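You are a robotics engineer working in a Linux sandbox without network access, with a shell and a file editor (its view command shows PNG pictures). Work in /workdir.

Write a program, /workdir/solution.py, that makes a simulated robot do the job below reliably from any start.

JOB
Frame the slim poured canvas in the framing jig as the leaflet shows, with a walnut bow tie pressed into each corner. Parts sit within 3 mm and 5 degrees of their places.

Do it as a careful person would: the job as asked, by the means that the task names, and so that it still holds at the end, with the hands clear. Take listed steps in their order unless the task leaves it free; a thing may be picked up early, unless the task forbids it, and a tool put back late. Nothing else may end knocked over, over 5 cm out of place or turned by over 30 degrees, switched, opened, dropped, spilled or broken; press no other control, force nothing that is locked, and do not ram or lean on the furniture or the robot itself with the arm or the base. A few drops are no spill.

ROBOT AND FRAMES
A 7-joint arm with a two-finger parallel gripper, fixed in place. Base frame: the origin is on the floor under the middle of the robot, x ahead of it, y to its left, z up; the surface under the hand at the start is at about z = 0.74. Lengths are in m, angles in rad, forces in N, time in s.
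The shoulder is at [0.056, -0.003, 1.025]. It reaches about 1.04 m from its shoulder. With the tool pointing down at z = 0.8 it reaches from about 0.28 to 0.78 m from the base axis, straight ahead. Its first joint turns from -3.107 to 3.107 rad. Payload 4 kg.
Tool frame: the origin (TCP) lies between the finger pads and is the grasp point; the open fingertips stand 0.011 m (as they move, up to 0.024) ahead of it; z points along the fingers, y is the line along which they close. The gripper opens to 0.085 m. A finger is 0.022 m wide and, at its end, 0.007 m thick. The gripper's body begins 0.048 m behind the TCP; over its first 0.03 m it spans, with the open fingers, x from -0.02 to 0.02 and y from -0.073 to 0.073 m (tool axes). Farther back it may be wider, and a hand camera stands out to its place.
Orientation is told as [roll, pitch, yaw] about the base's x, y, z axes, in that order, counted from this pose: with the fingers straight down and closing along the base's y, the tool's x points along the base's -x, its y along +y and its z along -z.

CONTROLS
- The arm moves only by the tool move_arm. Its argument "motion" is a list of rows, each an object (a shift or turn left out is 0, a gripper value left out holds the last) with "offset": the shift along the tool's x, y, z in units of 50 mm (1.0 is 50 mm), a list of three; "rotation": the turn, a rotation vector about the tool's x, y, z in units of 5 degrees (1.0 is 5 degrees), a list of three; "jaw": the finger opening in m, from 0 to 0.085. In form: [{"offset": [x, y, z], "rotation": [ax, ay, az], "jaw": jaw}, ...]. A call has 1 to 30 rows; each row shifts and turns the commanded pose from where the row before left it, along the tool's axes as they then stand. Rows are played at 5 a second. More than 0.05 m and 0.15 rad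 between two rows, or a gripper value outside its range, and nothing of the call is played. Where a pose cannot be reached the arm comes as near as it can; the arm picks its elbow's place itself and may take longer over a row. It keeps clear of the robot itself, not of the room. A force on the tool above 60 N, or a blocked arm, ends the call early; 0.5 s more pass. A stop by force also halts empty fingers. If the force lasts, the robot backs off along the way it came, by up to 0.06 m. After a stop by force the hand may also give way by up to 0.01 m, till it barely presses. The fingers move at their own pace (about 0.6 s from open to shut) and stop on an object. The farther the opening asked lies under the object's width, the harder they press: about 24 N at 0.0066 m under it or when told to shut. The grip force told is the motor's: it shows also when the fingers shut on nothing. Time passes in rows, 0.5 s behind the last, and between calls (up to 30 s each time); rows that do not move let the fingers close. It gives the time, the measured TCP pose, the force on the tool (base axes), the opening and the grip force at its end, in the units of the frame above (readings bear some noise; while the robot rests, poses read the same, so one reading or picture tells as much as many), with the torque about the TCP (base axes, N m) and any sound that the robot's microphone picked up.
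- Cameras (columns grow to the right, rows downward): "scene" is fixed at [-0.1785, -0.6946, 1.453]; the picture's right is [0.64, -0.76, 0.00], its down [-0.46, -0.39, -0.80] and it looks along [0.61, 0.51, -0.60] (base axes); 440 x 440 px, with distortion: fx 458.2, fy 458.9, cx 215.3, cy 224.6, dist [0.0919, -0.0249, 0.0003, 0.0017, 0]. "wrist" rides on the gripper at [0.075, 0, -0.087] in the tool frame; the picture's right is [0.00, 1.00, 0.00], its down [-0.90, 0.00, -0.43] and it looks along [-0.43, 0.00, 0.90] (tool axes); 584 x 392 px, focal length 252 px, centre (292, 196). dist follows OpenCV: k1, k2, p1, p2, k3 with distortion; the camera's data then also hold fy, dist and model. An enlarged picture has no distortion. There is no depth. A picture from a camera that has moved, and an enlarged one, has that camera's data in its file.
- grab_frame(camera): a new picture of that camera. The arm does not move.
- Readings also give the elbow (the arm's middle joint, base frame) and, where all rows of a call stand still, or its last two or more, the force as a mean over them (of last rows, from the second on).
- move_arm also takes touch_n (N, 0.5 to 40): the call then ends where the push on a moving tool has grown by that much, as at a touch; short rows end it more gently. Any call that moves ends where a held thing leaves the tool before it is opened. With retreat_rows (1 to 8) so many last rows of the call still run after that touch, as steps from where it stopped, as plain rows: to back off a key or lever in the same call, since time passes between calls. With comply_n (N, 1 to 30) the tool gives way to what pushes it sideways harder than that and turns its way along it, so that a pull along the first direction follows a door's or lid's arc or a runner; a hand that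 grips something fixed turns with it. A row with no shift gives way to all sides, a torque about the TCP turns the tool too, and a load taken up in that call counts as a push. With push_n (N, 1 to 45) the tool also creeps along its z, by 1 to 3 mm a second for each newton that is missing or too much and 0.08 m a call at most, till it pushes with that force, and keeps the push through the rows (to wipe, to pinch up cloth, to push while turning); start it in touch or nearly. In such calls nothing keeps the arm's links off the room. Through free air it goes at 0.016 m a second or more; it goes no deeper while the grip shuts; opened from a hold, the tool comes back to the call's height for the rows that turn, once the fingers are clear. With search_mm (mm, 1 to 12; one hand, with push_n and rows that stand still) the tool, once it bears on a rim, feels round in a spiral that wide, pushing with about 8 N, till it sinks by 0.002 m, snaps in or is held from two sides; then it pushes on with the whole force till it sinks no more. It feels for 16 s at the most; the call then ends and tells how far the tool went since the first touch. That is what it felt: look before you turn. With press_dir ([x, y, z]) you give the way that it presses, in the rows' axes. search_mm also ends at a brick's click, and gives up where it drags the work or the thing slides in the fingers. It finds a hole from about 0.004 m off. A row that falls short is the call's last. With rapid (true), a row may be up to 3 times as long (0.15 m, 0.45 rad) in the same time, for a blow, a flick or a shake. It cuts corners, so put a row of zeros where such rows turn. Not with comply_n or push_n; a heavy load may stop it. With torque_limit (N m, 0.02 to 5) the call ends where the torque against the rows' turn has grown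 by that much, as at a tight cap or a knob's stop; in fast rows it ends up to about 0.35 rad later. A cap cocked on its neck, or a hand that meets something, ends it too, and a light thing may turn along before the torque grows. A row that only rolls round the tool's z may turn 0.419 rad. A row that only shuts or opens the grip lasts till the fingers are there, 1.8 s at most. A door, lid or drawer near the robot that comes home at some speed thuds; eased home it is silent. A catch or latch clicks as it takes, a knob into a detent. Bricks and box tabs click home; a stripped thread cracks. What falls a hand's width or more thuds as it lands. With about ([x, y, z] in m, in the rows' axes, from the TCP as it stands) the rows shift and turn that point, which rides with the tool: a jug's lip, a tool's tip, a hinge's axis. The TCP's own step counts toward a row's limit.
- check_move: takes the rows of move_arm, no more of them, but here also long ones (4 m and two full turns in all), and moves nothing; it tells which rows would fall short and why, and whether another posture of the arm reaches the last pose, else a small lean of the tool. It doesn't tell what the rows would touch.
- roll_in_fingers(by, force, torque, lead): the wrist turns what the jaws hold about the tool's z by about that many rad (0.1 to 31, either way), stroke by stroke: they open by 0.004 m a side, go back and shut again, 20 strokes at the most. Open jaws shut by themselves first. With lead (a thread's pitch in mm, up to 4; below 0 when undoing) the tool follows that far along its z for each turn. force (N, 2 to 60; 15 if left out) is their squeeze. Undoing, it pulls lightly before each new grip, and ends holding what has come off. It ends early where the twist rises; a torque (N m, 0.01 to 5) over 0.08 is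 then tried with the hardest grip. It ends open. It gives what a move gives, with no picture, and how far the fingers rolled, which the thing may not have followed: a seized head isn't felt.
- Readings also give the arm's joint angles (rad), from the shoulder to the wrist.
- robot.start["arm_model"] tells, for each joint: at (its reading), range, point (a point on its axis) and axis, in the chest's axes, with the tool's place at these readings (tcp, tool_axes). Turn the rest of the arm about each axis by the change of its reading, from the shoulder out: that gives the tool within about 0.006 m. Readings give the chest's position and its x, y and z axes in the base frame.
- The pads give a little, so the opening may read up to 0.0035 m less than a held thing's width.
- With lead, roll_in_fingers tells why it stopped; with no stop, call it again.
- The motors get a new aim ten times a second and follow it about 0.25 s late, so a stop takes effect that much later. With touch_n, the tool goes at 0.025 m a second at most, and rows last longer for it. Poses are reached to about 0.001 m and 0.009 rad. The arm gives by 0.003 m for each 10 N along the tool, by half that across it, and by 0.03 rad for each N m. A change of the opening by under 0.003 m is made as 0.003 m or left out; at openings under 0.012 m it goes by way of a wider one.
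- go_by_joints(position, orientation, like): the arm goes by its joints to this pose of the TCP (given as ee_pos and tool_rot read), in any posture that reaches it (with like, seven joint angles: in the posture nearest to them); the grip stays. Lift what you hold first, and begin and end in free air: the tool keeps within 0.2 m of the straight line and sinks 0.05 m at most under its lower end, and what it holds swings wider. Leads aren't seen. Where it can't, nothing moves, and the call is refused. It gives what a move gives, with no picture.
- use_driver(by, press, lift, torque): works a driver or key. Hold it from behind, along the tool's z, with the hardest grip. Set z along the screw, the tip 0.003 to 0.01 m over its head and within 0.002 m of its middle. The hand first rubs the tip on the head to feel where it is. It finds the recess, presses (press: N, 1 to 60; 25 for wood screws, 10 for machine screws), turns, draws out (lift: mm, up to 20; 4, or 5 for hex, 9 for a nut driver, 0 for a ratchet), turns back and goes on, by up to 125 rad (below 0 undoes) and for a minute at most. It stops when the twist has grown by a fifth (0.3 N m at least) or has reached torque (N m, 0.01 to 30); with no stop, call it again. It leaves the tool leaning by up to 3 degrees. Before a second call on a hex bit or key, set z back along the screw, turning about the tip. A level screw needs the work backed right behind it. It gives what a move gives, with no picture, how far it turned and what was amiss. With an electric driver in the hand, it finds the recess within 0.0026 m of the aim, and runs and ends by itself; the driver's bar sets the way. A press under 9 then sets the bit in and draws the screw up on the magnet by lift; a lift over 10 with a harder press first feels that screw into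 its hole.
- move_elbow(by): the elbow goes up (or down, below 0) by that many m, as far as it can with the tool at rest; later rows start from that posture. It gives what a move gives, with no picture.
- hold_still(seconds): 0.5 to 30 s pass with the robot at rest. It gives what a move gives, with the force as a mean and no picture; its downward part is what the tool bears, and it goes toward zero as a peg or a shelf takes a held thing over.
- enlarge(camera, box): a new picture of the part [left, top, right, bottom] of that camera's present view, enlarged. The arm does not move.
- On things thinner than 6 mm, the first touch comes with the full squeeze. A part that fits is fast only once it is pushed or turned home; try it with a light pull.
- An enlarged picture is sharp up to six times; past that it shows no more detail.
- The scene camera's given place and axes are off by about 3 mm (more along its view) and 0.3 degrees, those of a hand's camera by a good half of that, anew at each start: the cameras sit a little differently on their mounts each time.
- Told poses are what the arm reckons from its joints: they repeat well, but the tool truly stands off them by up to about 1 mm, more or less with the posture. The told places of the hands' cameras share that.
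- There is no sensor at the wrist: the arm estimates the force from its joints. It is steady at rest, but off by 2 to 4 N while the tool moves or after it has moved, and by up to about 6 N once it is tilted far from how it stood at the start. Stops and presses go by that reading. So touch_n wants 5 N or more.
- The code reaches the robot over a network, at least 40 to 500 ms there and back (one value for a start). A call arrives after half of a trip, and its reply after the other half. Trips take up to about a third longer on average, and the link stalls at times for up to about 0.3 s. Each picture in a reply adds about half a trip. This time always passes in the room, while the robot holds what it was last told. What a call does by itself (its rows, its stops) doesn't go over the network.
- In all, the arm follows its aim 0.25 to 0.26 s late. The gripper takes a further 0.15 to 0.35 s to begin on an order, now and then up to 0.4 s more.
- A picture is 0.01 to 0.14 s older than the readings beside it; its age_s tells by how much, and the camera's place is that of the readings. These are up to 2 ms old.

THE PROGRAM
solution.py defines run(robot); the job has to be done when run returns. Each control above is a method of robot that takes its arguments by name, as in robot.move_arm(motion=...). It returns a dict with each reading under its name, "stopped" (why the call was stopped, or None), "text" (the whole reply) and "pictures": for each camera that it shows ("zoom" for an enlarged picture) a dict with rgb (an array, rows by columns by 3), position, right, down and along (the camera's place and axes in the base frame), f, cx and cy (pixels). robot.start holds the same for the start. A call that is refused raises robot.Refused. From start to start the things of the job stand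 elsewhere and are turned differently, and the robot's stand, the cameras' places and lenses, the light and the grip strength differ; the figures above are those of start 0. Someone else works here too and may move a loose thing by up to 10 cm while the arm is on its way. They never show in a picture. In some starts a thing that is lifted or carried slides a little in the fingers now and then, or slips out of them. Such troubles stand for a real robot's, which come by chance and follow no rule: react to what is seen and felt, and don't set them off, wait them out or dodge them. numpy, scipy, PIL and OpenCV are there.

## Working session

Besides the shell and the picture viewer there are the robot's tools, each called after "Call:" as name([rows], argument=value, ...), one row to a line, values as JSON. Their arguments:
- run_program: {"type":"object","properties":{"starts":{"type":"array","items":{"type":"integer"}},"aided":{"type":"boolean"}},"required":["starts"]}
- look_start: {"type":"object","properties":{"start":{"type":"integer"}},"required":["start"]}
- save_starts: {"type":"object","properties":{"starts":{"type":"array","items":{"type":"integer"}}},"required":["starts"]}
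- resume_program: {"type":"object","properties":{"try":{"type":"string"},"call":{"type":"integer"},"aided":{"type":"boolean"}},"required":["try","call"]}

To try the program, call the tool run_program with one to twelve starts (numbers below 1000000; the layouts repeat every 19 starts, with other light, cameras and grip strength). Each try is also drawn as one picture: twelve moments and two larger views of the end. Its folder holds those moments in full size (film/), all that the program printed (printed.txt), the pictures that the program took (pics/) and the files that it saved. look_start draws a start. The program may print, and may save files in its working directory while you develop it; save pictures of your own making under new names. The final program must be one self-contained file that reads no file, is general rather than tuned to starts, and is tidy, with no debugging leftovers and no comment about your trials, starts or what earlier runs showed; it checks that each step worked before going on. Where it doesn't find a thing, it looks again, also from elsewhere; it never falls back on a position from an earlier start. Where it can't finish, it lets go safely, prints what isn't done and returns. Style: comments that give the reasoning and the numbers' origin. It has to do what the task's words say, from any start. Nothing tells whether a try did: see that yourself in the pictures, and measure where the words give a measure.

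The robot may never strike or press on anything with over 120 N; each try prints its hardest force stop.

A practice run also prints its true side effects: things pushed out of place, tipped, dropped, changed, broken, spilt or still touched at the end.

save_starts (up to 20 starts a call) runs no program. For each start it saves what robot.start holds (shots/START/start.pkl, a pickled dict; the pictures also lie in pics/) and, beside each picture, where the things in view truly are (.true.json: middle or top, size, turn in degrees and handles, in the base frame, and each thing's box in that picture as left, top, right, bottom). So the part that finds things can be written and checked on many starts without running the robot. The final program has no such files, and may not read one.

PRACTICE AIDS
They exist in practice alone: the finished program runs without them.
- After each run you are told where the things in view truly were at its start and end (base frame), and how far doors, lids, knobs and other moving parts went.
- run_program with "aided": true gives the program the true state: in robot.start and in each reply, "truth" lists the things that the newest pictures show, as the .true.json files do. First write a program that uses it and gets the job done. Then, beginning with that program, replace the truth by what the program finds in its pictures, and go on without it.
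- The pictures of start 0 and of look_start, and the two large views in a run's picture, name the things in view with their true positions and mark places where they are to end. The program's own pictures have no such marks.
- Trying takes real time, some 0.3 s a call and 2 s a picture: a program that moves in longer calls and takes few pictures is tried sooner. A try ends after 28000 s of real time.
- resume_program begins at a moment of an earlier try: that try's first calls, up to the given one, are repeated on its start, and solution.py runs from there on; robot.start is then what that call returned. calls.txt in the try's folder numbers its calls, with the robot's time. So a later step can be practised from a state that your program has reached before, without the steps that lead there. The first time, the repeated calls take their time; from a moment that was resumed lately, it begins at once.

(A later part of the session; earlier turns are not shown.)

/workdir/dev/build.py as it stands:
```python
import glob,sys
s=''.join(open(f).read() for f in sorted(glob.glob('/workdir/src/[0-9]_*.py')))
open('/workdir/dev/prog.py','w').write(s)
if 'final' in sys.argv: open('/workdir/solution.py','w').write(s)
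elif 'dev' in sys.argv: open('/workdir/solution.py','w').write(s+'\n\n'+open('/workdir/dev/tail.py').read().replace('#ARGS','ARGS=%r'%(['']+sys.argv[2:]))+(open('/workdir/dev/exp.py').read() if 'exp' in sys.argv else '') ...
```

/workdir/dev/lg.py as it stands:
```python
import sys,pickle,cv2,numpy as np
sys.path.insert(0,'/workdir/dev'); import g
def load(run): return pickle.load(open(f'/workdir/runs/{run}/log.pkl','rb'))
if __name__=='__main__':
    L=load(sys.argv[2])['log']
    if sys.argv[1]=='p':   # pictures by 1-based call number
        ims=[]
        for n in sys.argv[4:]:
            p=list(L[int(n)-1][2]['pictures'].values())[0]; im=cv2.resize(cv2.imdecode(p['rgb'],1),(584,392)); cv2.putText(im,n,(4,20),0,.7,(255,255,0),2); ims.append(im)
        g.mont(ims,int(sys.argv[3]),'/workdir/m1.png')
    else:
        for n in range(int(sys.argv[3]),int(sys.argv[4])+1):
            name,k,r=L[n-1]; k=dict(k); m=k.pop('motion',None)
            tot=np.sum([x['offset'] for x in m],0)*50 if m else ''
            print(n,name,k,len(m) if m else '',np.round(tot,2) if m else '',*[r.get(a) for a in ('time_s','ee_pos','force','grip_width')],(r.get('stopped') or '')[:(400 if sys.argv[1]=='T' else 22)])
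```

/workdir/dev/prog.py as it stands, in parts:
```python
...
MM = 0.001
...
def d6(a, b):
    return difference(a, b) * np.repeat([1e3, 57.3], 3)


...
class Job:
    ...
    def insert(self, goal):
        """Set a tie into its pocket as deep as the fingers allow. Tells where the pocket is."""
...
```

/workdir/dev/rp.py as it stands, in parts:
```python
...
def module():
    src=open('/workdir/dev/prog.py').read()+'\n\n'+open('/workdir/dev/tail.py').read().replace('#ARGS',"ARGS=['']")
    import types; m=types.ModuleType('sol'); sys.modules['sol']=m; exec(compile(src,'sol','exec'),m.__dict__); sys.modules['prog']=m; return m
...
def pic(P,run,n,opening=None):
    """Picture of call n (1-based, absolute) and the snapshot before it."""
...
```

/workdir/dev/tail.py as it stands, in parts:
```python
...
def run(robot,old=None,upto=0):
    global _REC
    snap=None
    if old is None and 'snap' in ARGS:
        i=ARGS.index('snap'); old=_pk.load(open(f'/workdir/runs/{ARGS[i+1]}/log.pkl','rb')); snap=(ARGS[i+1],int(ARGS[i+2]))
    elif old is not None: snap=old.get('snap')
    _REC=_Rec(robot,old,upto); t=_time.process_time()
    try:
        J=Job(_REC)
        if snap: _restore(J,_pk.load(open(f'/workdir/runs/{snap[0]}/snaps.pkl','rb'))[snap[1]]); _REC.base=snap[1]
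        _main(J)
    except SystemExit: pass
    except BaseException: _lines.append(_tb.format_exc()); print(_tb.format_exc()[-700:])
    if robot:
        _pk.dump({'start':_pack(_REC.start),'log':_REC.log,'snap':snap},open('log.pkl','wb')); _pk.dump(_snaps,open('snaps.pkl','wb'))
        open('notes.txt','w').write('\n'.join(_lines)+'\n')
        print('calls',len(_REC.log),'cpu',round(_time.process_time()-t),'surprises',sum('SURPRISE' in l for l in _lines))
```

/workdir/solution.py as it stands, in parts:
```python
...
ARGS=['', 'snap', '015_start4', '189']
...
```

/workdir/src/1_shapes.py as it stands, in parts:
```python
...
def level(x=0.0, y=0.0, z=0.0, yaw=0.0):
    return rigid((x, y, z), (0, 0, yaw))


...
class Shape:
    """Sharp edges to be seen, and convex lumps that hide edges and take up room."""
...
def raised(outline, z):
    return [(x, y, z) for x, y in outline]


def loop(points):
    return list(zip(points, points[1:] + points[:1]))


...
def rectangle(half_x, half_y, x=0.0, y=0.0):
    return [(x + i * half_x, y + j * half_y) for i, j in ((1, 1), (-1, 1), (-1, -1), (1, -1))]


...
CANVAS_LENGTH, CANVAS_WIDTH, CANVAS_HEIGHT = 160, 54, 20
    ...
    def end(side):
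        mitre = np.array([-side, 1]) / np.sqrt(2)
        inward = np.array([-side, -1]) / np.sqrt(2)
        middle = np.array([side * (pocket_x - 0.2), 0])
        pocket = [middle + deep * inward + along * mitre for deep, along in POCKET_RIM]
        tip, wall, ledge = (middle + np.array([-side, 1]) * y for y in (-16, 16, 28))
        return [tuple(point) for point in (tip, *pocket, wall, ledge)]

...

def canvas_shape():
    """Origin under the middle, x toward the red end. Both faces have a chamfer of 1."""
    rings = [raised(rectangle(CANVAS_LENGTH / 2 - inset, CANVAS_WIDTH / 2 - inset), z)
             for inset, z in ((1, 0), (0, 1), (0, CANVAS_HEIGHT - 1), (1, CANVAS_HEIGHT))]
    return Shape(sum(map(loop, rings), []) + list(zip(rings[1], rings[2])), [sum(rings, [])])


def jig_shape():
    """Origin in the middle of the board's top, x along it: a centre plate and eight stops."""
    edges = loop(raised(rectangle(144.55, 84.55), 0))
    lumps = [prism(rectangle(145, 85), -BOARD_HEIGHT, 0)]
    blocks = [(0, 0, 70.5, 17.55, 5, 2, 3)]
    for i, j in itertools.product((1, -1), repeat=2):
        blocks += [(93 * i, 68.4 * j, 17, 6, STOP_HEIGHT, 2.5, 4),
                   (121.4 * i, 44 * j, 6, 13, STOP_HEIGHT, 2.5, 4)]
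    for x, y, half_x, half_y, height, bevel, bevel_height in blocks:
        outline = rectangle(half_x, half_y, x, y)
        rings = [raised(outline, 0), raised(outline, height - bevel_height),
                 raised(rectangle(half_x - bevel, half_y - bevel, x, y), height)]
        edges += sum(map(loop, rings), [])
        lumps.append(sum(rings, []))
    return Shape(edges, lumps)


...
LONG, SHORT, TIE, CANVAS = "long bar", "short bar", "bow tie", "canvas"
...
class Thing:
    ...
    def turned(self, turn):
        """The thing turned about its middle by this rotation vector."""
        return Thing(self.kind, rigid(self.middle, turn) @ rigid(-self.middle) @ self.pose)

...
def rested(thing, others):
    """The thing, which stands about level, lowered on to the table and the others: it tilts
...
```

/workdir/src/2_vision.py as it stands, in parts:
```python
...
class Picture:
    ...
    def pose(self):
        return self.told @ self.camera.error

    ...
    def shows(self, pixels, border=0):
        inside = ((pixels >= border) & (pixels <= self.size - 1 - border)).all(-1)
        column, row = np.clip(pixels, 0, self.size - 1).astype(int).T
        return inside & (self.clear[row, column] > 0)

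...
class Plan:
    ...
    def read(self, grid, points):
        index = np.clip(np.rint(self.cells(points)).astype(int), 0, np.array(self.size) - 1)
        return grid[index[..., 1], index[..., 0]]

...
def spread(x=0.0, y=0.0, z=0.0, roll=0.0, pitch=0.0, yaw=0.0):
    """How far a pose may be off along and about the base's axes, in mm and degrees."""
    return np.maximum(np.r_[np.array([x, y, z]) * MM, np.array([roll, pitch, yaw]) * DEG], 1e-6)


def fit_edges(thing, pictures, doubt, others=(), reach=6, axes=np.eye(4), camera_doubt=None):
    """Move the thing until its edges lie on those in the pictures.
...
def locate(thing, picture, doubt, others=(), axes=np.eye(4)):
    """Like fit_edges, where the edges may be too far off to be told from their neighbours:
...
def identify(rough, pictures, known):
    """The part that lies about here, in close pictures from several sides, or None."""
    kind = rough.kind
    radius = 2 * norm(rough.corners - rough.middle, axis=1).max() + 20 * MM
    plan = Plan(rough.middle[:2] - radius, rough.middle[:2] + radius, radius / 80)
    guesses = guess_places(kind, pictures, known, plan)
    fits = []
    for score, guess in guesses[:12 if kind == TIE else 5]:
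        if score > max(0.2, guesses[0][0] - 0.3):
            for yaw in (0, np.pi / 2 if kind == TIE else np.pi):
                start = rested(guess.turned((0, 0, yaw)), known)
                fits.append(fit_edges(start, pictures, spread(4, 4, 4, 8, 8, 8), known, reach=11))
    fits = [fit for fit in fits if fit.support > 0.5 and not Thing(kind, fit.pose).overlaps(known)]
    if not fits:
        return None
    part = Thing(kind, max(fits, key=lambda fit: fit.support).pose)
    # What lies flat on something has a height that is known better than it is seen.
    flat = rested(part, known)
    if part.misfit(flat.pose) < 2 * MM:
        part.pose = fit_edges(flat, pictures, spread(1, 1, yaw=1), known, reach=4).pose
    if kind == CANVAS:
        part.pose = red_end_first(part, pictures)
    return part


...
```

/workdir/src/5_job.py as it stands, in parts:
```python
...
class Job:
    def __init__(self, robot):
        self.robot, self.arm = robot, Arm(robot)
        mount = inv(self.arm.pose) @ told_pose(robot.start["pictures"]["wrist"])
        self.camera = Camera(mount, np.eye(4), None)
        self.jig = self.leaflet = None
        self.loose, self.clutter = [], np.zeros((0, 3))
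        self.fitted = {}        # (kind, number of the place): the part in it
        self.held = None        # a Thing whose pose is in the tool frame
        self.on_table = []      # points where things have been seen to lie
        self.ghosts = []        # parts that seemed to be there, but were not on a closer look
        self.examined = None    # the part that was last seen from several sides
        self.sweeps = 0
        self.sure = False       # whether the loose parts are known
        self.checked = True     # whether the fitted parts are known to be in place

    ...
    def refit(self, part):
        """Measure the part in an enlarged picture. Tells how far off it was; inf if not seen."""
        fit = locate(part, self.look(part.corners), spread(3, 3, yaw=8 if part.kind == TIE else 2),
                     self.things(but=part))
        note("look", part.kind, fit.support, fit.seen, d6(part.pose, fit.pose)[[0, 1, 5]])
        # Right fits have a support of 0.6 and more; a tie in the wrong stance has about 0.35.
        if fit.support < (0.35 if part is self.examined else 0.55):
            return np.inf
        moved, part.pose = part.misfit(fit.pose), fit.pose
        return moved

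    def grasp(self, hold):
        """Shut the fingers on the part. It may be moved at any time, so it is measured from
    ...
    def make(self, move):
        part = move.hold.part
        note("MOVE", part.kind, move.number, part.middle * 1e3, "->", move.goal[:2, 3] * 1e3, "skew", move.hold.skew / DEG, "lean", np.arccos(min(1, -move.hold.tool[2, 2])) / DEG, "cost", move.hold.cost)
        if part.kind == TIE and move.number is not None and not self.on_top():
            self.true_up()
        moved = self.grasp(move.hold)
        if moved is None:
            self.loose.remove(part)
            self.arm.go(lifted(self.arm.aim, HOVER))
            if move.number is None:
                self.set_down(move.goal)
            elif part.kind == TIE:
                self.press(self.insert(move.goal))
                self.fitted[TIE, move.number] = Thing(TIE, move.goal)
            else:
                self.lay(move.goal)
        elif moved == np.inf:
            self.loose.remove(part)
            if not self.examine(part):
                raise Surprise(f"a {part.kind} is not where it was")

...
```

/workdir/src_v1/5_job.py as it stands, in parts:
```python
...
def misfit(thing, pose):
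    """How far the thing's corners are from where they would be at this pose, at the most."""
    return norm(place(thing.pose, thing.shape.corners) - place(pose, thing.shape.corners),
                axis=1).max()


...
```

View /workdir/m1.png

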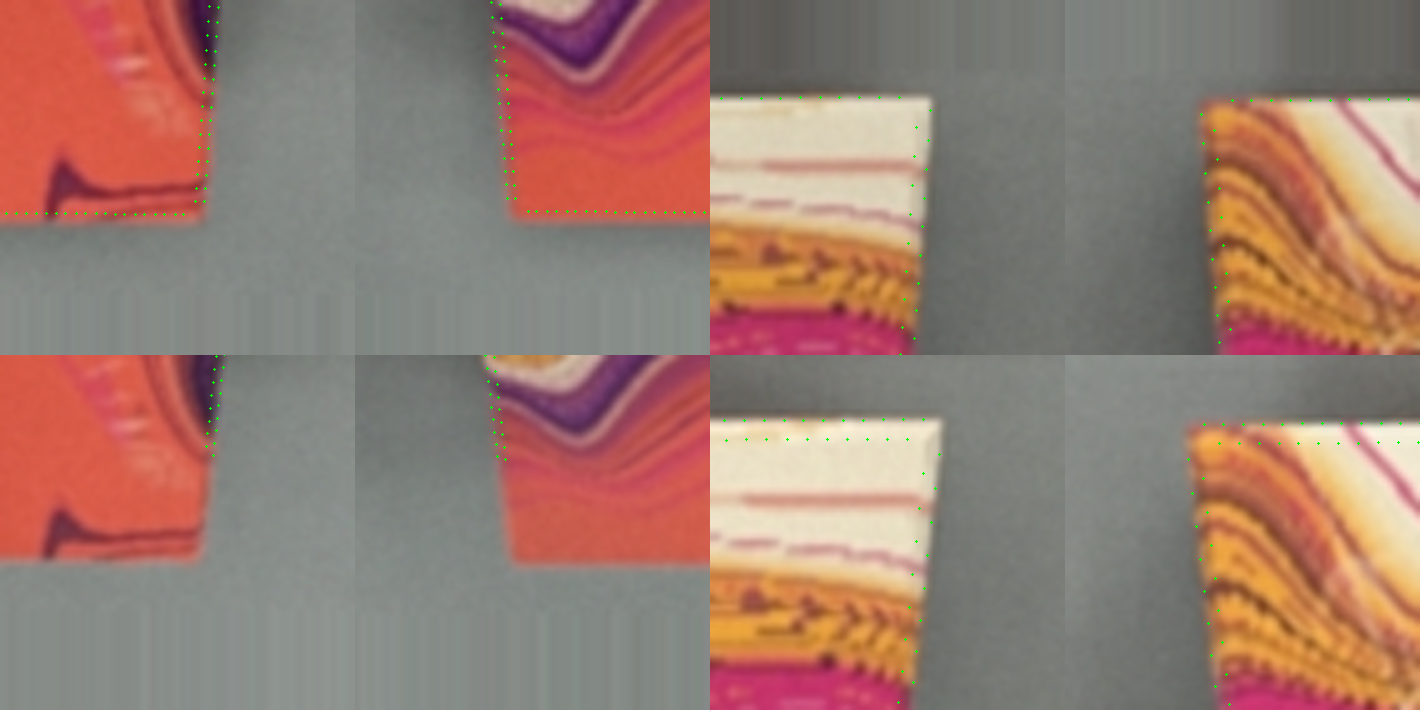

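```bash
cd /workdir && python - <<'EOF'
p='src/1_shapes.py'; s=open(p).read()
a=s.index('def canvas_shape'); b=s.index('def jig_shape')
s=s[:a]+'''def canvas_shape():
    """Origin under the middle, x toward the red end. Its edges are rounded off over a height
    of 1 and the paint runs on round them, so only the outline below the rounding shows."""
    rings = [raised(rectangle(CANVAS_LENGTH / 2 - inset, CANVAS_WIDTH / 2 - inset), z)
             for inset, z in ((2, 0), (0, 1), (0, CANVAS_HEIGHT - 1), (2, CANVAS_HEIGHT))]
    return Shape(loop(rings[1]) + loop(rings[2]) + list(zip(rings[1], rings[2])), [sum(rings, [])])


'''+s[b:]
open(p,'w').write(s)
p='src/2_vision.py'; s=open(p).read()
a=s.index('            for yaw in (0, np.pi / 2 if kind == TIE else np.pi):'); b=s.index('    fits = [fit for fit in fits if')
s=s[:a]+'''            for start in (guess, guess.turned((0, 0, np.pi / 2 if kind == TIE else np.pi))):
                fits += [fit_edges(each, pictures, spread(4, 4, 4, 8, 8, 8), known, reach)
                         for each, reach in ((start, 6), (rested(start, known), 6),
                                             (rested(start, known), 11))]
'''+s[b:]
open(p,'w').write(s)
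EOF
python dev/build.py; python dev/t_id.py; cat > dev/t_id3.py <<'EOF'
import sys,re,time; sys.path.insert(0,'dev')
import rp,lg,g,numpy as np,pickle
P=rp.module(); globals().update({k:v for k,v in vars(P).items() if not k.startswith('_')})
run='017_start4'
for ns in ((362,364,366),(403,405,407)):
    pics=[rp.pic(P,run,n)[0] for n in ns]; s=rp.pic(P,run,ns[0])[1]; known=[Thing(*s['jig'])]+[Thing(*x) for x in s['fitted'].values()]
    t0=time.time(); t=identify(Thing(CANVAS,level(.58944,-.02503,.77,np.pi/2)),pics,known); print(t.middle*1e3,t.pose[2,:3].round(2),time.time()-t0)
    for n in (368,371) if ns[0]<400 else (409,412,415):
        f=locate(t,rp.pic(P,run,n)[0],spread(3,3,yaw=2),known); print(n,f.support,d6(t.pose,f.pose).round(2))
EOF
python dev/t_id3.py
```

```text
326 0.8690476190476191 [-1.87 -0.73  0.   -0.   -0.    0.11]
326 0.8650793650793651 [-1.87 -0.73  0.   -0.   -0.    0.11]
329 0.9074074074074074 [-1.96 -0.77 -0.    0.   -0.    0.13]
329 0.9074074074074074 [-1.96 -0.77 -0.    0.   -0.    0.13]
0.58 level 11 [587.1 -25.  780. ] [0. 0.] -> 0.97 [586.7 -22.7 780.7] [ 0.   -0.01] rest misfit 1.1
0.58 level 6 [587.1 -25.  780. ] [0. 0.] -> 0.97 [586.7 -22.7 780.7] [ 0.   -0.01] rest misfit 1.1
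0.58 rested 11 [587.1 -25.  780.3] [0.07 0.25] -> 0.98 [586.7 -22.7 780.7] [ 0.   -0.01] rest misfit 1.0
0.58 rested 6 [587.1 -25.  780.3] [0.07 0.25] -> 0.98 [586.7 -22.7 780.7] [ 0.   -0.01] rest misfit 1.0
0.52 level 11 [582.3  -3.7 768. ] [0. 0.] -> 0.83 [586.4  -3.5 780.7] [-0.   -0.01] rest misfit 3.0
0.52 level 6 [582.3  -3.7 768. ] [0. 0.] -> 0.83 [586.4  -3.5 780.7] [-0.   -0.01] rest misfit 2.9
0.52 rested 11 [582.3  -3.7 780.3] [0.01 0.04] -> 0.66 [584.8  -5.4 793.1] [-0.01  0.39] rest misfit 25.1
0.52 rested 6 [582.3  -3.7 780.3] [0.01 0.04] -> 0.83 [586.4  -3.5 780.8] [-0.   -0.01] rest misfit 3.0
0.52 level 11 [582.3 -20.3 762. ] [0. 0.] -> 0.97 [586.7 -22.6 780.6] [ 0.   -0.01] rest misfit 1.0
0.52 level 6 [582.3 -20.3 762. ] [0. 0.] -> 0.75 [587.3 -18.3 778.3] [ 0.06 -0.08] rest misfit 9.0
0.52 rested 11 [582.3 -20.3 780. ] [0. 0.] -> 0.61 [584.9 -20.9 793.4] [-0.02  0.36] rest misfit 25.2
0.52 rested 6 [582.3 -20.3 780. ] [0. 0.] -> 0.97 [586.7 -22.6 780.7] [ 0.   -0.01] rest misfit 1.1
0.52 level 11 [579.9 -22.7 750. ] [0. 0.] -> 0.64 [586.9 -18.3 775.6] [0.17 0.02] rest misfit 18.8
0.52 level 6 [579.9 -22.7 750. ] [0. 0.] -> 0.57 [578.2 -22.  749.3] [-0.07  0.12] rest misfit 39.6
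0.52 rested 11 [579.9 -22.7 780. ] [0. 0.] -> 0.63 [584.7 -20.6 793.1] [-0.02  0.33] rest misfit 24.0
0.52 rested 6 [579.9 -22.7 780. ] [0. 0.] -> 0.44 [579.  -22.8 780.9] [-0.01  0.29] rest misfit 10.0
[593.41775436 -28.46315554 774.02187089] [0.   0.21 0.98] 3.4967691898345947
368 0.9436619718309859 [-0.03 -0.73  0.16  0.    0.04  0.21]
371 0.9694323144104804 [-0.26 -0.75  0.16  0.    0.05  0.23]
[586.50096314 -22.64317304 780.0000395 ] [0. 0. 1.] 3.639458656311035
409 0.9663608562691132 [ 0.18 -0.28  0.    0.   -0.   -0.01]
412 0.888283378746594 [ 0.18 -0.13  0.   -0.   -0.   -0.02]
415 0.8916967509025271 [ 0.32 -0.19  0.   -0.   -0.   -0.05]
```

```bash
cd /workdir && python - <<'EOF'
p='src/5_job.py'; s=open(p).read()
def rep(a,b):
    global s
    assert s.count(a)==1,(s.count(a),a); s=s.replace(a,b)
rep('''        # Right fits have a support of 0.6 and more; a tie in the wrong stance has about 0.35.
        if fit.support < (0.35 if part is self.examined else 0.55):
            return np.inf
        moved, part.pose = part.misfit(fit.pose), fit.pose
        return moved
''','''        moved = part.misfit(fit.pose)
        # Right fits have a support of 0.6 and more, a tie in the wrong stance about 0.35. Less
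        # will do if it only confirms what has just been seen from several sides.
        if fit.support < (0.35 if part is self.examined and moved < 3 * MM else 0.55):
            return np.inf
        part.pose = fit.pose
        return moved
''')
rep('''        moved = self.grasp(move.hold)
        if moved is None:
''','''        moved = self.grasp(move.hold)
        self.misses = 0 if moved is None else self.misses + 1
        if moved is None:
''')
rep("        elif moved == np.inf:\n","        elif moved == np.inf or self.misses > 2:\n")
rep("        self.sweeps = 0\n","        self.sweeps = 0\n        self.misses = 0         # how often in a row a part was not quite where the hand went\n")
open(p,'w').write(s)
p='dev/tail.py'; s=open(p).read()
rep('''        i=ARGS.index('snap'); old=_pk.load(open(f'/workdir/runs/{ARGS[i+1]}/log.pkl','rb')); snap=(ARGS[i+1],int(ARGS[i+2]))
''','''        A=[a for a in ARGS[ARGS.index('snap')+1:] if a!='exp']
        snap=min(zip(A[::2],map(int,A[1::2])),key=lambda a:norm(_pk.load(open(f'/workdir/runs/{a[0]}/snaps.pkl','rb'))[a[1]]['arm']['pose'][:3,3]-robot.start['ee_pos']))
        old=_pk.load(open(f'/workdir/runs/{snap[0]}/log.pkl','rb'))
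''')
open(p,'w').write(s)
EOF
python - <<'EOF'
import pickle
for r in ['015_start4','015_start5','015_start6','015_start7','017_start4']:
    S=pickle.load(open(f'/workdir/runs/{r}/snaps.pkl','rb')); print(r,[f"{k}{v['tag'][0]}" for k,v in S.items()][:45])
EOF
python dev/build.py dev snap 015_start4 336 015_start5 234 015_start6 264 015_start7 322 017_start4 375
```

```text
015_start4 ['0s', '26p', '44p', '62p', '80p', '109s', '129p', '147p', '169p', '189p', '200s', '220p', '294s', '314p', '336s', '356p']
015_start5 ['0s', '26p', '42p', '53s', '73p', '91p', '101s', '121p', '138p', '155p', '177p', '182s', '202p', '223p', '234s', '254p']
015_start6 ['0s', '26p', '36s', '56p', '72p', '87p', '103p', '114p', '130p', '152p', '172p', '192p', '203p', '223p', '233s', '253p', '264s', '284p']
015_start7 ['0s', '26p', '36s', '56p', '73p', '91p', '117p', '128p', '156s', '176p', '193p', '221p', '226s', '246p', '265p', '287p', '309p', '311p', '322s', '342p']
017_start4 ['189p', '227p', '238p', '253s', '279p', '290p', '313p', '324p', '334s', '366p', '375s', '407p', '413p', '415p', '421p', '423p', '429p', '431p', '437p', '439p', '445p', '447p', '453p', '455p', '461p', '463p', '469p', '471p', '477p', '479p', '485p', '487p', '493p', '495p', '501p', '503p', '509p', '511p', '517p', '519p', '525p', '527p', '533p', '535p', '541p']
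```

Call:
resume_program(try="015_start5", call=234)

```text
start 5: the program ran to its end; ended at 654 s after 192 calls; force stops 0; side effects: none; picture: runs/018_start5/film.png
truly, at the start (base frame, m): long frame bar middle [0.388, 0.038, 0.749], turned -49.0 degrees; short frame bar middle [0.445, -0.378, 0.749], turned 143.0 degrees; long frame bar middle [0.636, 0.192, 0.749], turned -101.0 degrees; short frame bar middle [0.407, -0.195, 0.749], turned 135.0 degrees; walnut bow tie middle [0.581, -0.487, 0.747], turned -141.0 degrees; walnut bow tie middle [0.707, -0.339, 0.747], turned 141.0 degrees; walnut bow tie middle [0.534, -0.468, 0.747], turned 18.0 degrees; walnut bow tie middle [0.793, -0.471, 0.747], turned 81.0 degrees; slim poured canvas middle [0.849, 0.198, 0.75], turned -64.0 degrees
truly, at the end (base frame, m): long frame bar middle [0.554, -0.13, 0.761], turned -90.0 degrees; short frame bar middle [0.595, -0.223, 0.761], turned 0.0 degrees; long frame bar middle [0.635, -0.129, 0.761], turned 90.0 degrees; short frame bar middle [0.595, -0.037, 0.761], turned -180.0 degrees; walnut bow tie middle [0.549, -0.031, 0.765], turned -135.0 degrees; walnut bow tie middle [0.641, -0.03, 0.765], turned -45.0 degrees; walnut bow tie middle [0.641, -0.229, 0.765], turned 45.0 degrees; walnut bow tie middle [0.548, -0.229, 0.765], turned -45.0 degrees; slim poured canvas middle [0.596, -0.129, 0.768], turned -90.0 degrees; frame leaflet middle [0.882, -0.149, 0.873], turned -93.0 degrees
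The canvas is framed.
On the way: a part has slipped from the fingers
calls 192 cpu 23 surprises 1
```

Call:
resume_program(try="015_start7", call=322)

```text
start 7: the program ran to its end; ended at 682 s after 60 calls; force stops 0; side effects: none; picture: runs/019_start7/film.png
truly, at the start (base frame, m): long frame bar middle [0.377, 0.164, 0.749], turned 147.0 degrees; short frame bar middle [0.322, -0.062, 0.749], turned 75.0 degrees; long frame bar middle [0.582, 0.247, 0.749], turned -91.0 degrees; short frame bar middle [0.5, -0.326, 0.749], turned 32.0 degrees; walnut bow tie middle [0.607, -0.396, 0.747], turned -130.0 degrees; walnut bow tie middle [0.415, -0.158, 0.747], turned -173.0 degrees; walnut bow tie middle [0.617, -0.332, 0.747], turned 31.0 degrees; walnut bow tie middle [0.673, -0.078, 0.747], turned -35.0 degrees; slim poured canvas middle [0.74, 0.221, 0.75], turned 116.0 degrees; frame leaflet middle [0.819, -0.147, 0.873], turned -90.0 degrees
truly, at the end (base frame, m): long frame bar middle [0.585, -0.08, 0.761], turned 90.0 degrees; short frame bar middle [0.545, -0.173, 0.761], turned 0.0 degrees; long frame bar middle [0.505, -0.079, 0.761], turned -90.0 degrees; short frame bar middle [0.545, 0.013, 0.761], turned 180.0 degrees; walnut bow tie middle [0.591, -0.179, 0.765], turned -135.0 degrees; walnut bow tie middle [0.591, 0.019, 0.765], turned 136.0 degrees; walnut bow tie middle [0.499, 0.019, 0.765], turned 45.0 degrees; walnut bow tie middle [0.499, -0.178, 0.765], turned 135.0 degrees; slim poured canvas middle [0.546, -0.079, 0.768], turned -90.0 degrees; frame leaflet middle [0.819, -0.147, 0.873], turned -90.0 degrees
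The canvas is framed.
calls 60 cpu 10 surprises 0
```

```bash
cd /workdir && cut -c1-200 runs/018_start5/notes.txt; cut -c1-200 runs/019_start7/notes.txt; head -3 runs/017_start4/calls.txt; tail -2 runs/017_start4/calls.txt
```

```text
256 survey 17334 c[0.849 0.198] b[ 0.707 -0.339] b[ 0.605 -0.292]
262 tie share 0.06
262 tie share 0.00
262 MOVE bow tie 0 [605.22 -291.74 747.00] -> [641.20 -31.00] skew 0.00 lean 0.00 cost 0.99
264  halves 0.86 [0.45 0.03] 0.68 [0.78 -0.47]
266  halves 0.77 [0.51 -0.15] 0.68 [-0.43 -0.28]
268 look bow tie 0.33 338 [0.90 3.26 -3.75]
274 examine bow tie [605.22 -291.74 747.00] [606.29 -289.36 746.00] [0.00 1.00 0.00] 169.83
274 MOVE bow tie None [706.79 -339.22 747.00] -> [614.70 -348.33] skew 0.00 lean 15.00 cost 0.75
276 look bow tie 1.00 327 [-0.26 -0.38 4.42]
279 look bow tie 0.84 476 [0.23 0.03 -0.02]
280 grip 20.10 [0.36 0.53 -1.09 0.03 0.01 0.09]
283 down [0.17 -0.41 -0.20]
285 MOVE bow tie 0 [614.70 -348.33 747.00] -> [641.20 -31.00] skew 0.00 lean 0.00 cost 0.00
287  halves 0.68 [0.47 -0.19] 0.72 [0.85 -0.72]
289  halves 0.74 [0.88 -0.39] 0.68 [-0.10 -0.29]
291 look bow tie 0.87 350 [0.61 -0.27 0.07]
294 look bow tie 0.77 475 [0.03 -0.34 0.01]
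295 grip 20.10 [-0.47 -0.30 -0.16 -0.11 -0.00 0.22]
298 held 0.68 264 [0.21 0.20 -0.01 -0.40 0.04 0.06]
298  halves 0.68 [-0.48 0.71] 0.71 [-0.59 0.09]
303   peck 0.30 [0.18 0.48] -6.20 [-0.40 0.30 -0.70]
307   press 25 -0.82 [-6.80 0.70 17.00]
310 tie share 0.00
310 MOVE bow tie None [606.29 -289.36 746.00] -> [605.30 -362.87] skew 0.00 lean 30.00 cost 1.68
312 look bow tie 0.64 275 [-0.29 -0.00 0.00]
315 look bow tie 0.68 361 [0.22 0.00 0.00]
316 grip 20.10 [-0.01 0.14 -0.13 -0.09 -0.15 0.36]
319 down [-0.14 0.89 0.44]
321 MOVE bow tie 3 [606.47 -361.48 747.00] -> [549.00 -228.91] skew 0.00 lean 0.00 cost 0.00
323  halves 0.77 [0.54 -0.11] 0.68 [-0.40 -0.03]
325 look bow tie 0.76 352 [0.02 -4.10 0.13]
325 MOVE bow tie 3 [609.10 -358.33 747.00] -> [549.00 -228.91] skew 0.00 lean 0.00 cost 0.00
327  halves 0.73 [0.81 -0.27] 0.88 [0.52 -0.29]
329 look bow tie 0.75 349 [0.16 -0.23 -0.00]
332 look bow tie 0.66 471 [-0.29 -0.20 0.21]
333 grip 20.10 [0.59 -0.84 -0.56 -0.00 0.06 0.39]
336 held 0.59 265 [-0.23 0.65 -0.00 0.96 0.01 0.01]
336  halves 0.68 [0.41 -0.04] 0.92 [-0.51 -0.09]
339   peck 0.30 [0.06 0.10] -7.32 [-0.40 -0.10 -1.80]
343   press 25 -0.62 [-6.70 2.00 20.20]
346 tie share 0.00
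346 MOVE canvas None [848.68 197.81 750.00] -> [693.98 164.60] skew 30.00 lean 30.00 cost 5.00
348 look canvas 0.92 216 [0.30 -0.73 0.09]
351 look canvas 0.92 173 [0.21 0.03 -0.01]
352 grip 60.10 [4.64 -4.03 -8.45 0.39 0.42 0.02]
353 SURPRISE a part has slipped from the fingers
375 survey 16877 c[0.847 0.187]
381 tie share 0.04
381 tie share 0.00
381 tie share 0.03
381 tie share 0.01
381 MOVE canvas None [847.07 186.94 750.00] -> [695.96 156.80] skew 15.00 lean 30.00 cost 2.75
383 look canvas 0.92 193 [0.55 -0.13 0.15]
386 look canvas 0.86 190 [-0.25 0.25 -0.01]
387 grip 58.30 [2.15 -1.02 -1.92 -0.02 0.08 0.03]
390 down [-1.29 0.40 -0.01]
392 MOVE canvas 0 [695.96 156.80 750.00] -> [595.10 -129.96] skew 0.00 lean 0.00 cost 0.00
394 look canvas 0.36 225 [-2.72 1.41 -4.40]
400 examine canvas [695.96 156.80 750.00] [698.29 153.20 750.00] [-0.00 -0.00 1.00] 134.72
400 MOVE canvas 0 [698.29 153.20 750.00] -> [595.10 -129.96] skew 0.00 lean 0.00 cost 0.00
402 look canvas 0.92 250 [0.06 0.13 0.08]
405 look canvas 0.97 229 [-0.02 -0.13 -0.01]
406 grip 53.90 [0.82 -0.22 -0.82 0.12 -0.29 0.31]
409 held 0.98 148 [-0.32 0.11 -0.72 -0.01 0.76 0.07]
414 laid [-0.01 -1.17 -0.72 -0.12 0.59 -0.10] [-0.80 -1.00 -0.20]
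418 in jig canvas 1.00 0.99 153 [0.73 -1.53 0.07 0.13 0.00 -0.10]
424 tie share 0.00
424 tie share 0.00
424 tie share 0.01
424 tie share 0.01
424 in jig canvas 0.99 0.90 418 [0.62 -1.43 0.12 -0.29 0.08 0.17]
344 survey 21901
350 guess 0.74
356 examine canvas [614.62 47.48 780.00] [615.75 48.79 774.54] [0.00 0.51 0.86] -179.75
356 MOVE canvas 0 [615.75 48.79 774.54] -> [545.12 -79.02] skew 0.00 lean 30.80 cost 0.00
358 look canvas 0.90 252 [0.07 0.03 -0.07]
361 look canvas 0.81 212 [-0.06 -0.08 0.27]
362 grip 54.00 [1.17 0.97 0.19 0.03 -0.02 0.31]
365 held 0.95 137 [-0.04 0.54 -1.75 -0.04 0.33 -0.10]
370 laid [0.67 -0.57 -0.84 -0.33 0.06 0.33] [-1.10 0.10 1.40]
374 in jig canvas 0.99 0.97 150 [0.89 -1.22 -0.01 -0.34 -0.16 0.45]
380 tie share 0.04
380 tie share 0.04
380 tie share 0.02
380 tie share 0.00
380 in jig canvas 1.00 0.92 331 [1.00 -1.25 -0.02 -0.11 -0.08 0.57]
1 1.5 s move_arm
2 4.1 s move_arm
3 5.3 s move_elbow
960 1492.3 s move_arm
961 1494.4 s move_arm
```

Call:
resume_program(try="015_start4", call=336)

```text
start 4: the program ran to its end; ended at 2696 s after 1359 calls; force stops 0; side effects: none; picture: runs/020_start4/film.png
truly, at the start (base frame, m): long frame bar middle [0.371, 0.21, 0.749], turned -129.0 degrees; short frame bar middle [0.452, 0.002, 0.749], turned -100.0 degrees; long frame bar middle [0.522, 0.247, 0.749], turned -87.0 degrees; short frame bar middle [0.616, -0.278, 0.749], turned -135.0 degrees; walnut bow tie middle [0.444, -0.344, 0.747], turned -58.0 degrees; walnut bow tie middle [0.728, -0.413, 0.747], turned 133.0 degrees; walnut bow tie middle [0.336, -0.113, 0.747], turned 104.0 degrees; walnut bow tie middle [0.626, -0.377, 0.747], turned 144.0 degrees; slim poured canvas middle [0.81, 0.254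, 0.75], turned 1.0 degrees; comb tine middle [0.616, -0.526, 0.773], turned -90.0 degrees; comb tine middle [0.615, -0.566, 0.773], turned -90.0 degrees; tine holder middle [0.615, -0.565, 0.754], turned -92.0 degrees; comb tine middle [0.613, -0.606, 0.773], turned -90.0 degrees
truly, at the end (base frame, m): 
Not fitted: 2 x bow tie, 1 x canvas.
On the way: a pose is out of reach; a bow tie is not where it was; a pocket can't be seen; the fingers met something; the hand can't get at a bow tie
calls 1359 cpu 333 surprises 25
```

Call:
resume_program(try="015_start6", call=264)

```text
start 6: the program ran to its end; ended at 644 s after 75 calls; force stops 0; side effects: none; picture: runs/021_start6/film.png
truly, at the start (base frame, m): long frame bar middle [0.351, 0.014, 0.749], turned 50.0 degrees; short frame bar middle [0.361, -0.309, 0.749], turned 74.0 degrees; long frame bar middle [0.584, 0.016, 0.749], turned -5.0 degrees; short frame bar middle [0.686, -0.46, 0.749], turned -88.0 degrees; walnut bow tie middle [0.616, -0.401, 0.747], turned -93.0 degrees; walnut bow tie middle [0.587, -0.592, 0.747], turned 0.0 degrees; walnut bow tie middle [0.543, -0.507, 0.747], turned -38.0 degrees; walnut bow tie middle [0.404, -0.509, 0.747], turned 135.0 degrees; slim poured canvas middle [0.561, 0.127, 0.75], turned -154.0 degrees
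truly, at the end (base frame, m): long frame bar middle [0.505, -0.18, 0.761], turned -90.0 degrees; short frame bar middle [0.545, -0.087, 0.761], turned 180.0 degrees; long frame bar middle [0.585, -0.18, 0.761], turned 90.0 degrees; short frame bar middle [0.545, -0.273, 0.761], turned 0.0 degrees; walnut bow tie middle [0.591, -0.28, 0.765], turned -136.0 degrees; walnut bow tie middle [0.499, -0.279, 0.765], turned -43.0 degrees; walnut bow tie middle [0.591, -0.082, 0.765], turned 135.0 degrees; walnut bow tie middle [0.499, -0.081, 0.765], turned 46.0 degrees; slim poured canvas middle [0.545, -0.181, 0.768], turned -90.0 degrees; frame leaflet middle [0.85, -0.176, 0.873], turned -95.0 degrees
The canvas is framed.
calls 75 cpu 5 surprises 0
```

```bash
cd /workdir && cut -c1-200 runs/020_start4/notes.txt | head -90
```

```text
347 SURPRISE a pose is out of reach
368 survey 21590 b[ 0.728 -0.412] b[0.514 0.172]
374 in jig long bar 0.96 0.87 689 [1.47 -0.13 0.66 -0.48 0.06 -0.04]
374 tie share 0.00
374 tie share 0.03
374 MOVE bow tie 1 [513.72 172.20 747.00] -> [548.78 68.89] skew 0.00 lean 0.00 cost 0.00
376  halves 1.00 [0.72 -0.01] 1.00 [0.72 2.05]
378  halves 0.83 [0.45 -0.07] 0.80 [-2.24 1.02]
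378 shift ('long bar', 1) [1.30 -2.06 0.00]
380 look long bar 0.98 309 [-1.64 0.05 -0.06]
383 look long bar 1.00 246 [0.05 -0.27 -0.03]
384 grip 31.90 [0.09 -0.72 -0.14 0.23 0.23 -0.23]
389  halves 1.00 [1.52 -0.44] 1.00 [0.51 -0.61]
391  halves 0.74 [0.54 0.26] 0.83 [0.13 0.50]
393 look bow tie 0.00 0 [0.00 0.00 0.00]
399 examine bow tie [513.72 172.20 747.00] nothing
399 SURPRISE a bow tie is not where it was
420 survey 22160 c[0.81  0.256] b[ 0.728 -0.412]
426 guess 0.78
432 examine bow tie [517.44 156.47 762.00] nothing
432 guess 0.65
438 examine bow tie [523.44 130.97 780.00] nothing
438 guess 0.55
438 examine bow tie [900.00 -774.00 747.00] nothing
438 guess 0.52
443 examine bow tie [874.00 -760.00 765.00] nothing
443 guess 0.41
450 examine bow tie [514.00 174.00 750.00] nothing
456 in jig long bar 0.99 0.77 411 [2.57 0.85 0.18 -0.57 -0.32 0.10]
456 tie share 0.00
456 tie share 0.00
456 MOVE bow tie None [728.44 -411.88 747.00] -> [618.27 -342.57] skew 0.00 lean 15.00 cost 0.75
458 look bow tie 0.96 345 [-0.14 0.61 -1.46]
461 look bow tie 0.84 487 [-0.02 -0.16 0.01]
462 grip 12.00 [-0.05 1.03 -0.31 -0.08 -0.10 -0.12]
465 down [-1.05 0.88 0.09]
467 MOVE bow tie 1 [618.27 -342.57 747.00] -> [548.78 68.89] skew 0.00 lean 0.00 cost 0.00
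469  halves 0.00 [-0.00 0.00] 0.00 [-0.00 0.00]
471  halves 0.75 [0.64 0.02] 0.89 [0.24 0.25]
473 look bow tie 0.84 346 [-0.69 0.58 0.29]
476 look bow tie 0.77 475 [-0.03 0.09 -0.07]
477 grip 19.90 [-0.16 0.32 0.24 0.06 -0.29 -0.15]
480 held 0.82 160 [0.35 0.07 -0.01 1.44 0.01 0.11]
480  halves 0.00 [-0.00 0.00] 0.00 [-0.00 0.00]
480 SURPRISE a pocket can't be seen
483 down [0.17 0.50 -0.10]
505 survey 19477 c[0.81  0.255] b[ 0.468 -0.032]
511 guess 0.64
517 examine bow tie [518.94 156.47 762.00] nothing
517 guess 0.41
523 examine bow tie [526.44 132.47 777.00] nothing
523 guess 0.61
523 examine bow tie [876.00 -798.00 747.00] nothing
523 guess 0.60
528 examine bow tie [852.00 -786.00 765.00] nothing
528 guess 0.53
533 examine bow tie [852.00 -748.00 777.00] [820.57 -790.84 747.73] [-0.97 -0.20 -0.12] -46.02
539 in jig long bar 0.95 0.94 583 [2.42 0.83 0.47 -0.76 -0.06 0.11]
539 tie share 0.00
539 tie share 0.05
539 MOVE bow tie 1 [468.25 -32.31 747.00] -> [548.78 68.89] skew 0.00 lean 0.00 cost 0.00
541  halves 0.00 [-0.00 0.00] 1.00 [-0.01 -0.40]
543  halves 0.71 [0.50 -0.01] 0.77 [0.07 0.12]
545 look bow tie 0.00 343 [2.14 -1.45 0.00]
551 examine bow tie [468.25 -32.31 747.00] nothing
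551 SURPRISE a bow tie is not where it was
572 survey 20199 b[0.445 0.059]
578 guess 0.46
584 examine bow tie [514.44 171.47 750.00] [515.90 167.54 750.08] [-0.01 -0.07 1.00] 8.61
590 in jig long bar 0.96 0.93 600 [2.40 0.88 0.47 -0.74 -0.03 0.07]
590 tie share 0.01
590 tie share 0.03
590 MOVE bow tie 1 [444.81 58.51 747.00] -> [548.78 68.89] skew 0.00 lean 0.00 cost 0.00
592  halves 0.00 [1.27 -0.43] 1.00 [-0.34 -0.46]
594  halves 0.74 [0.50 0.04] 0.84 [0.11 0.28]
596 look bow tie 0.68 290 [0.89 -0.29 0.52]
598 SURPRISE the fingers met something
620 survey 18499 c[0.809 0.255] b[0.444 0.059]
626 guess 0.47
632 examine bow tie [514.44 172.97 750.00] nothing
632 guess 0.44
638 examine bow tie [520.44 147.47 768.00] nothing
638 guess 0.44
643 examine bow tie [852.00 -752.00 780.00] [817.89 -790.53 749.82] [-0.96 -0.15 -0.24] -63.98
649 in jig long bar 0.98 0.84 672 [2.39 0.37 0.27 -1.02 -0.02 -0.04]
649 tie share 0.00
649 tie share 0.00
649 MOVE bow tie 1 [444.42 59.13 747.00] -> [548.78 68.89] skew 0.00 lean 0.00 cost 0.00
651  halves 0.87 [0.51 -0.89] 0.97 [-0.51 -1.07]
653  halves 0.99 [0.80 -0.44] 0.88 [0.44 -0.30]
```

View /workdir/runs/020_start4/film.png

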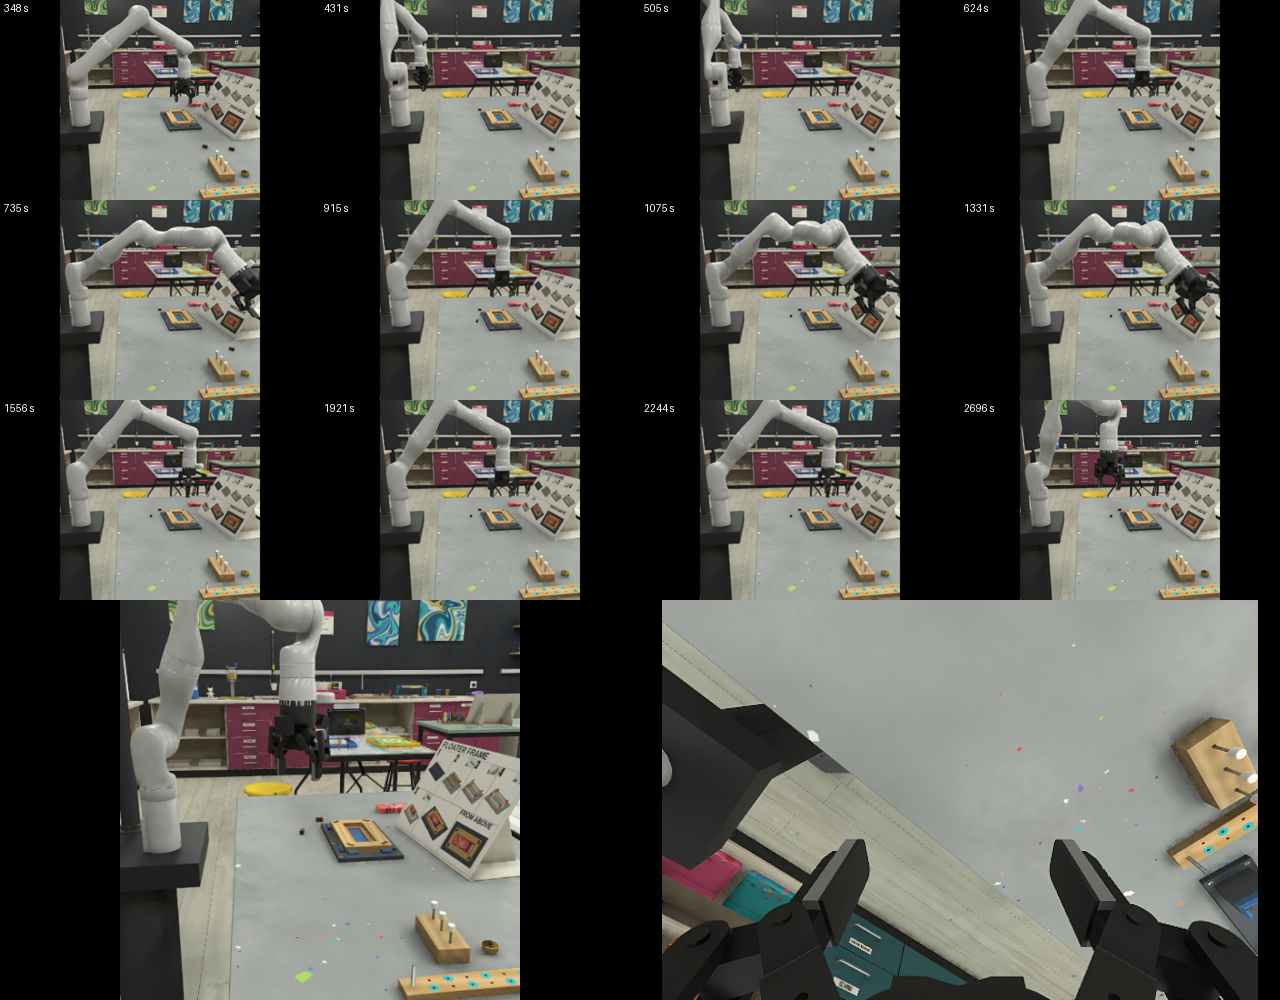

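```bash
cd /workdir && python dev/lg.py T 020_start4 1 16; python dev/lg.py T 020_start4 54 63;  python dev/lg.py p 020_start4 3 57 59 61 63 133 144 209 260 248
```

```text
1 move_arm {} 1 [ 0. -0.  0.] 570.5 [0.005, 0.0066, 1.1299] [1.1, -0.9, -1.0] 0.024 
2 move_arm {} 3 [ 0. -0.  0.] 572.0 [0.005, 0.0067, 1.1299] [0.9, -0.9, -0.9] 0.024 
3 move_arm {} 9 [   0.54    0.05 -250.  ] 574.1 [0.0047, 0.0076, 1.1309] [-0.7, -0.1, -0.7] 0.0852 
4 move_arm {} 30 [-287.68 -100.37   41.74] 575.2 [0.0, 0.0112, 1.1281] [-2.2, -0.1, -0.9] 0.0852 
5 move_arm {} 9 [ 161.35 -185.7    10.77] 576.3 [0.0073, -0.0066, 1.1276] [1.0, 0.1, 0.9] 0.0852 
6 move_elbow {'by': 0.3}   577.5 [0.0073, -0.0064, 1.1276] [1.2, 0.1, 0.5] 0.0852 
7 grab_frame {'camera': 'wrist'}   None None None None 
8 move_arm {} 30 [277.51 272.05  19.37] 579.2 [0.0052, -0.0072, 1.1256] [-0.5, 0.2, -0.9] 0.0852 
9 move_arm {} 30 [-542.9   449.19   24.96] 586.7 [-0.5557, -0.0893, 1.0995] [-0.9, -0.6, 1.4] 0.0852 
10 move_arm {} 1 [ 0. -0.  0.] 587.8 [-0.5557, -0.0893, 1.0996] [-0.8, -0.6, 1.4] 0.0852 
11 grab_frame {'camera': 'wrist'}   None None None None 
12 move_arm {} 3 [ 0.  0. -0.] 589.9 [-0.5557, -0.0893, 1.0996] [-1.1, -0.4, 1.3] 0.0852 
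13 move_arm {} 7 [148.29 105.57  20.63] 592.5 [-0.3748, -0.0645, 1.0793] [-1.9, 0.2, 0.0] 0.0852 
14 move_arm {} 23 [-633.36  377.36    0.  ] 598.0 [0.1957, -0.4205, 1.0787] [-1.0, -1.3, -1.9] 0.0852 
15 move_elbow {'by': 0.3}   599.8 [0.1952, -0.4209, 1.0789] [-1.0, -0.2, -0.7] 0.0852 
16 grab_frame {'camera': 'wrist'}   None None None None 
54 move_arm {} 7 [78.91 36.61  6.46] 655.0 [0.5491, -0.1295, 0.8255] [-2.4, 0.2, -0.2] 0.0852 
55 enlarge {'camera': 'wrist', 'box': [243, 172, 341, 238]}   None None None None 
56 move_arm {} 10 [-265.54 -117.5     4.38] 657.1 [0.5571, -0.0393, 0.8244] [-3.1, -1.4, 0.6] 0.0852 
57 enlarge {'camera': 'wrist', 'box': [159, 326, 257, 392]}   None None None None 
58 move_arm {} 7 [-154.75  -58.23  -72.04] 658.8 [0.5573, -0.0381, 0.8256] [-1.9, -0.7, -0.4] 0.0852 
59 enlarge {'camera': 'wrist', 'box': [158, 318, 268, 392]}   None None None None 
60 move_arm {} 12 [ -73.85 -210.54  -70.47] 660.5 [0.5572, -0.0381, 0.8254] [-1.8, -0.7, -0.3] 0.0852 
61 enlarge {'camera': 'wrist', 'box': [158, 318, 268, 392]}   None None None None 
62 move_arm {} 24 [  38.42 -206.78  -70.85] 662.2 [0.5574, -0.0372, 0.8255] [-1.6, 0.6, -0.7] 0.0852 
63 enlarge {'camera': 'wrist', 'box': [157, 317, 268, 392]}   None None None None 
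```

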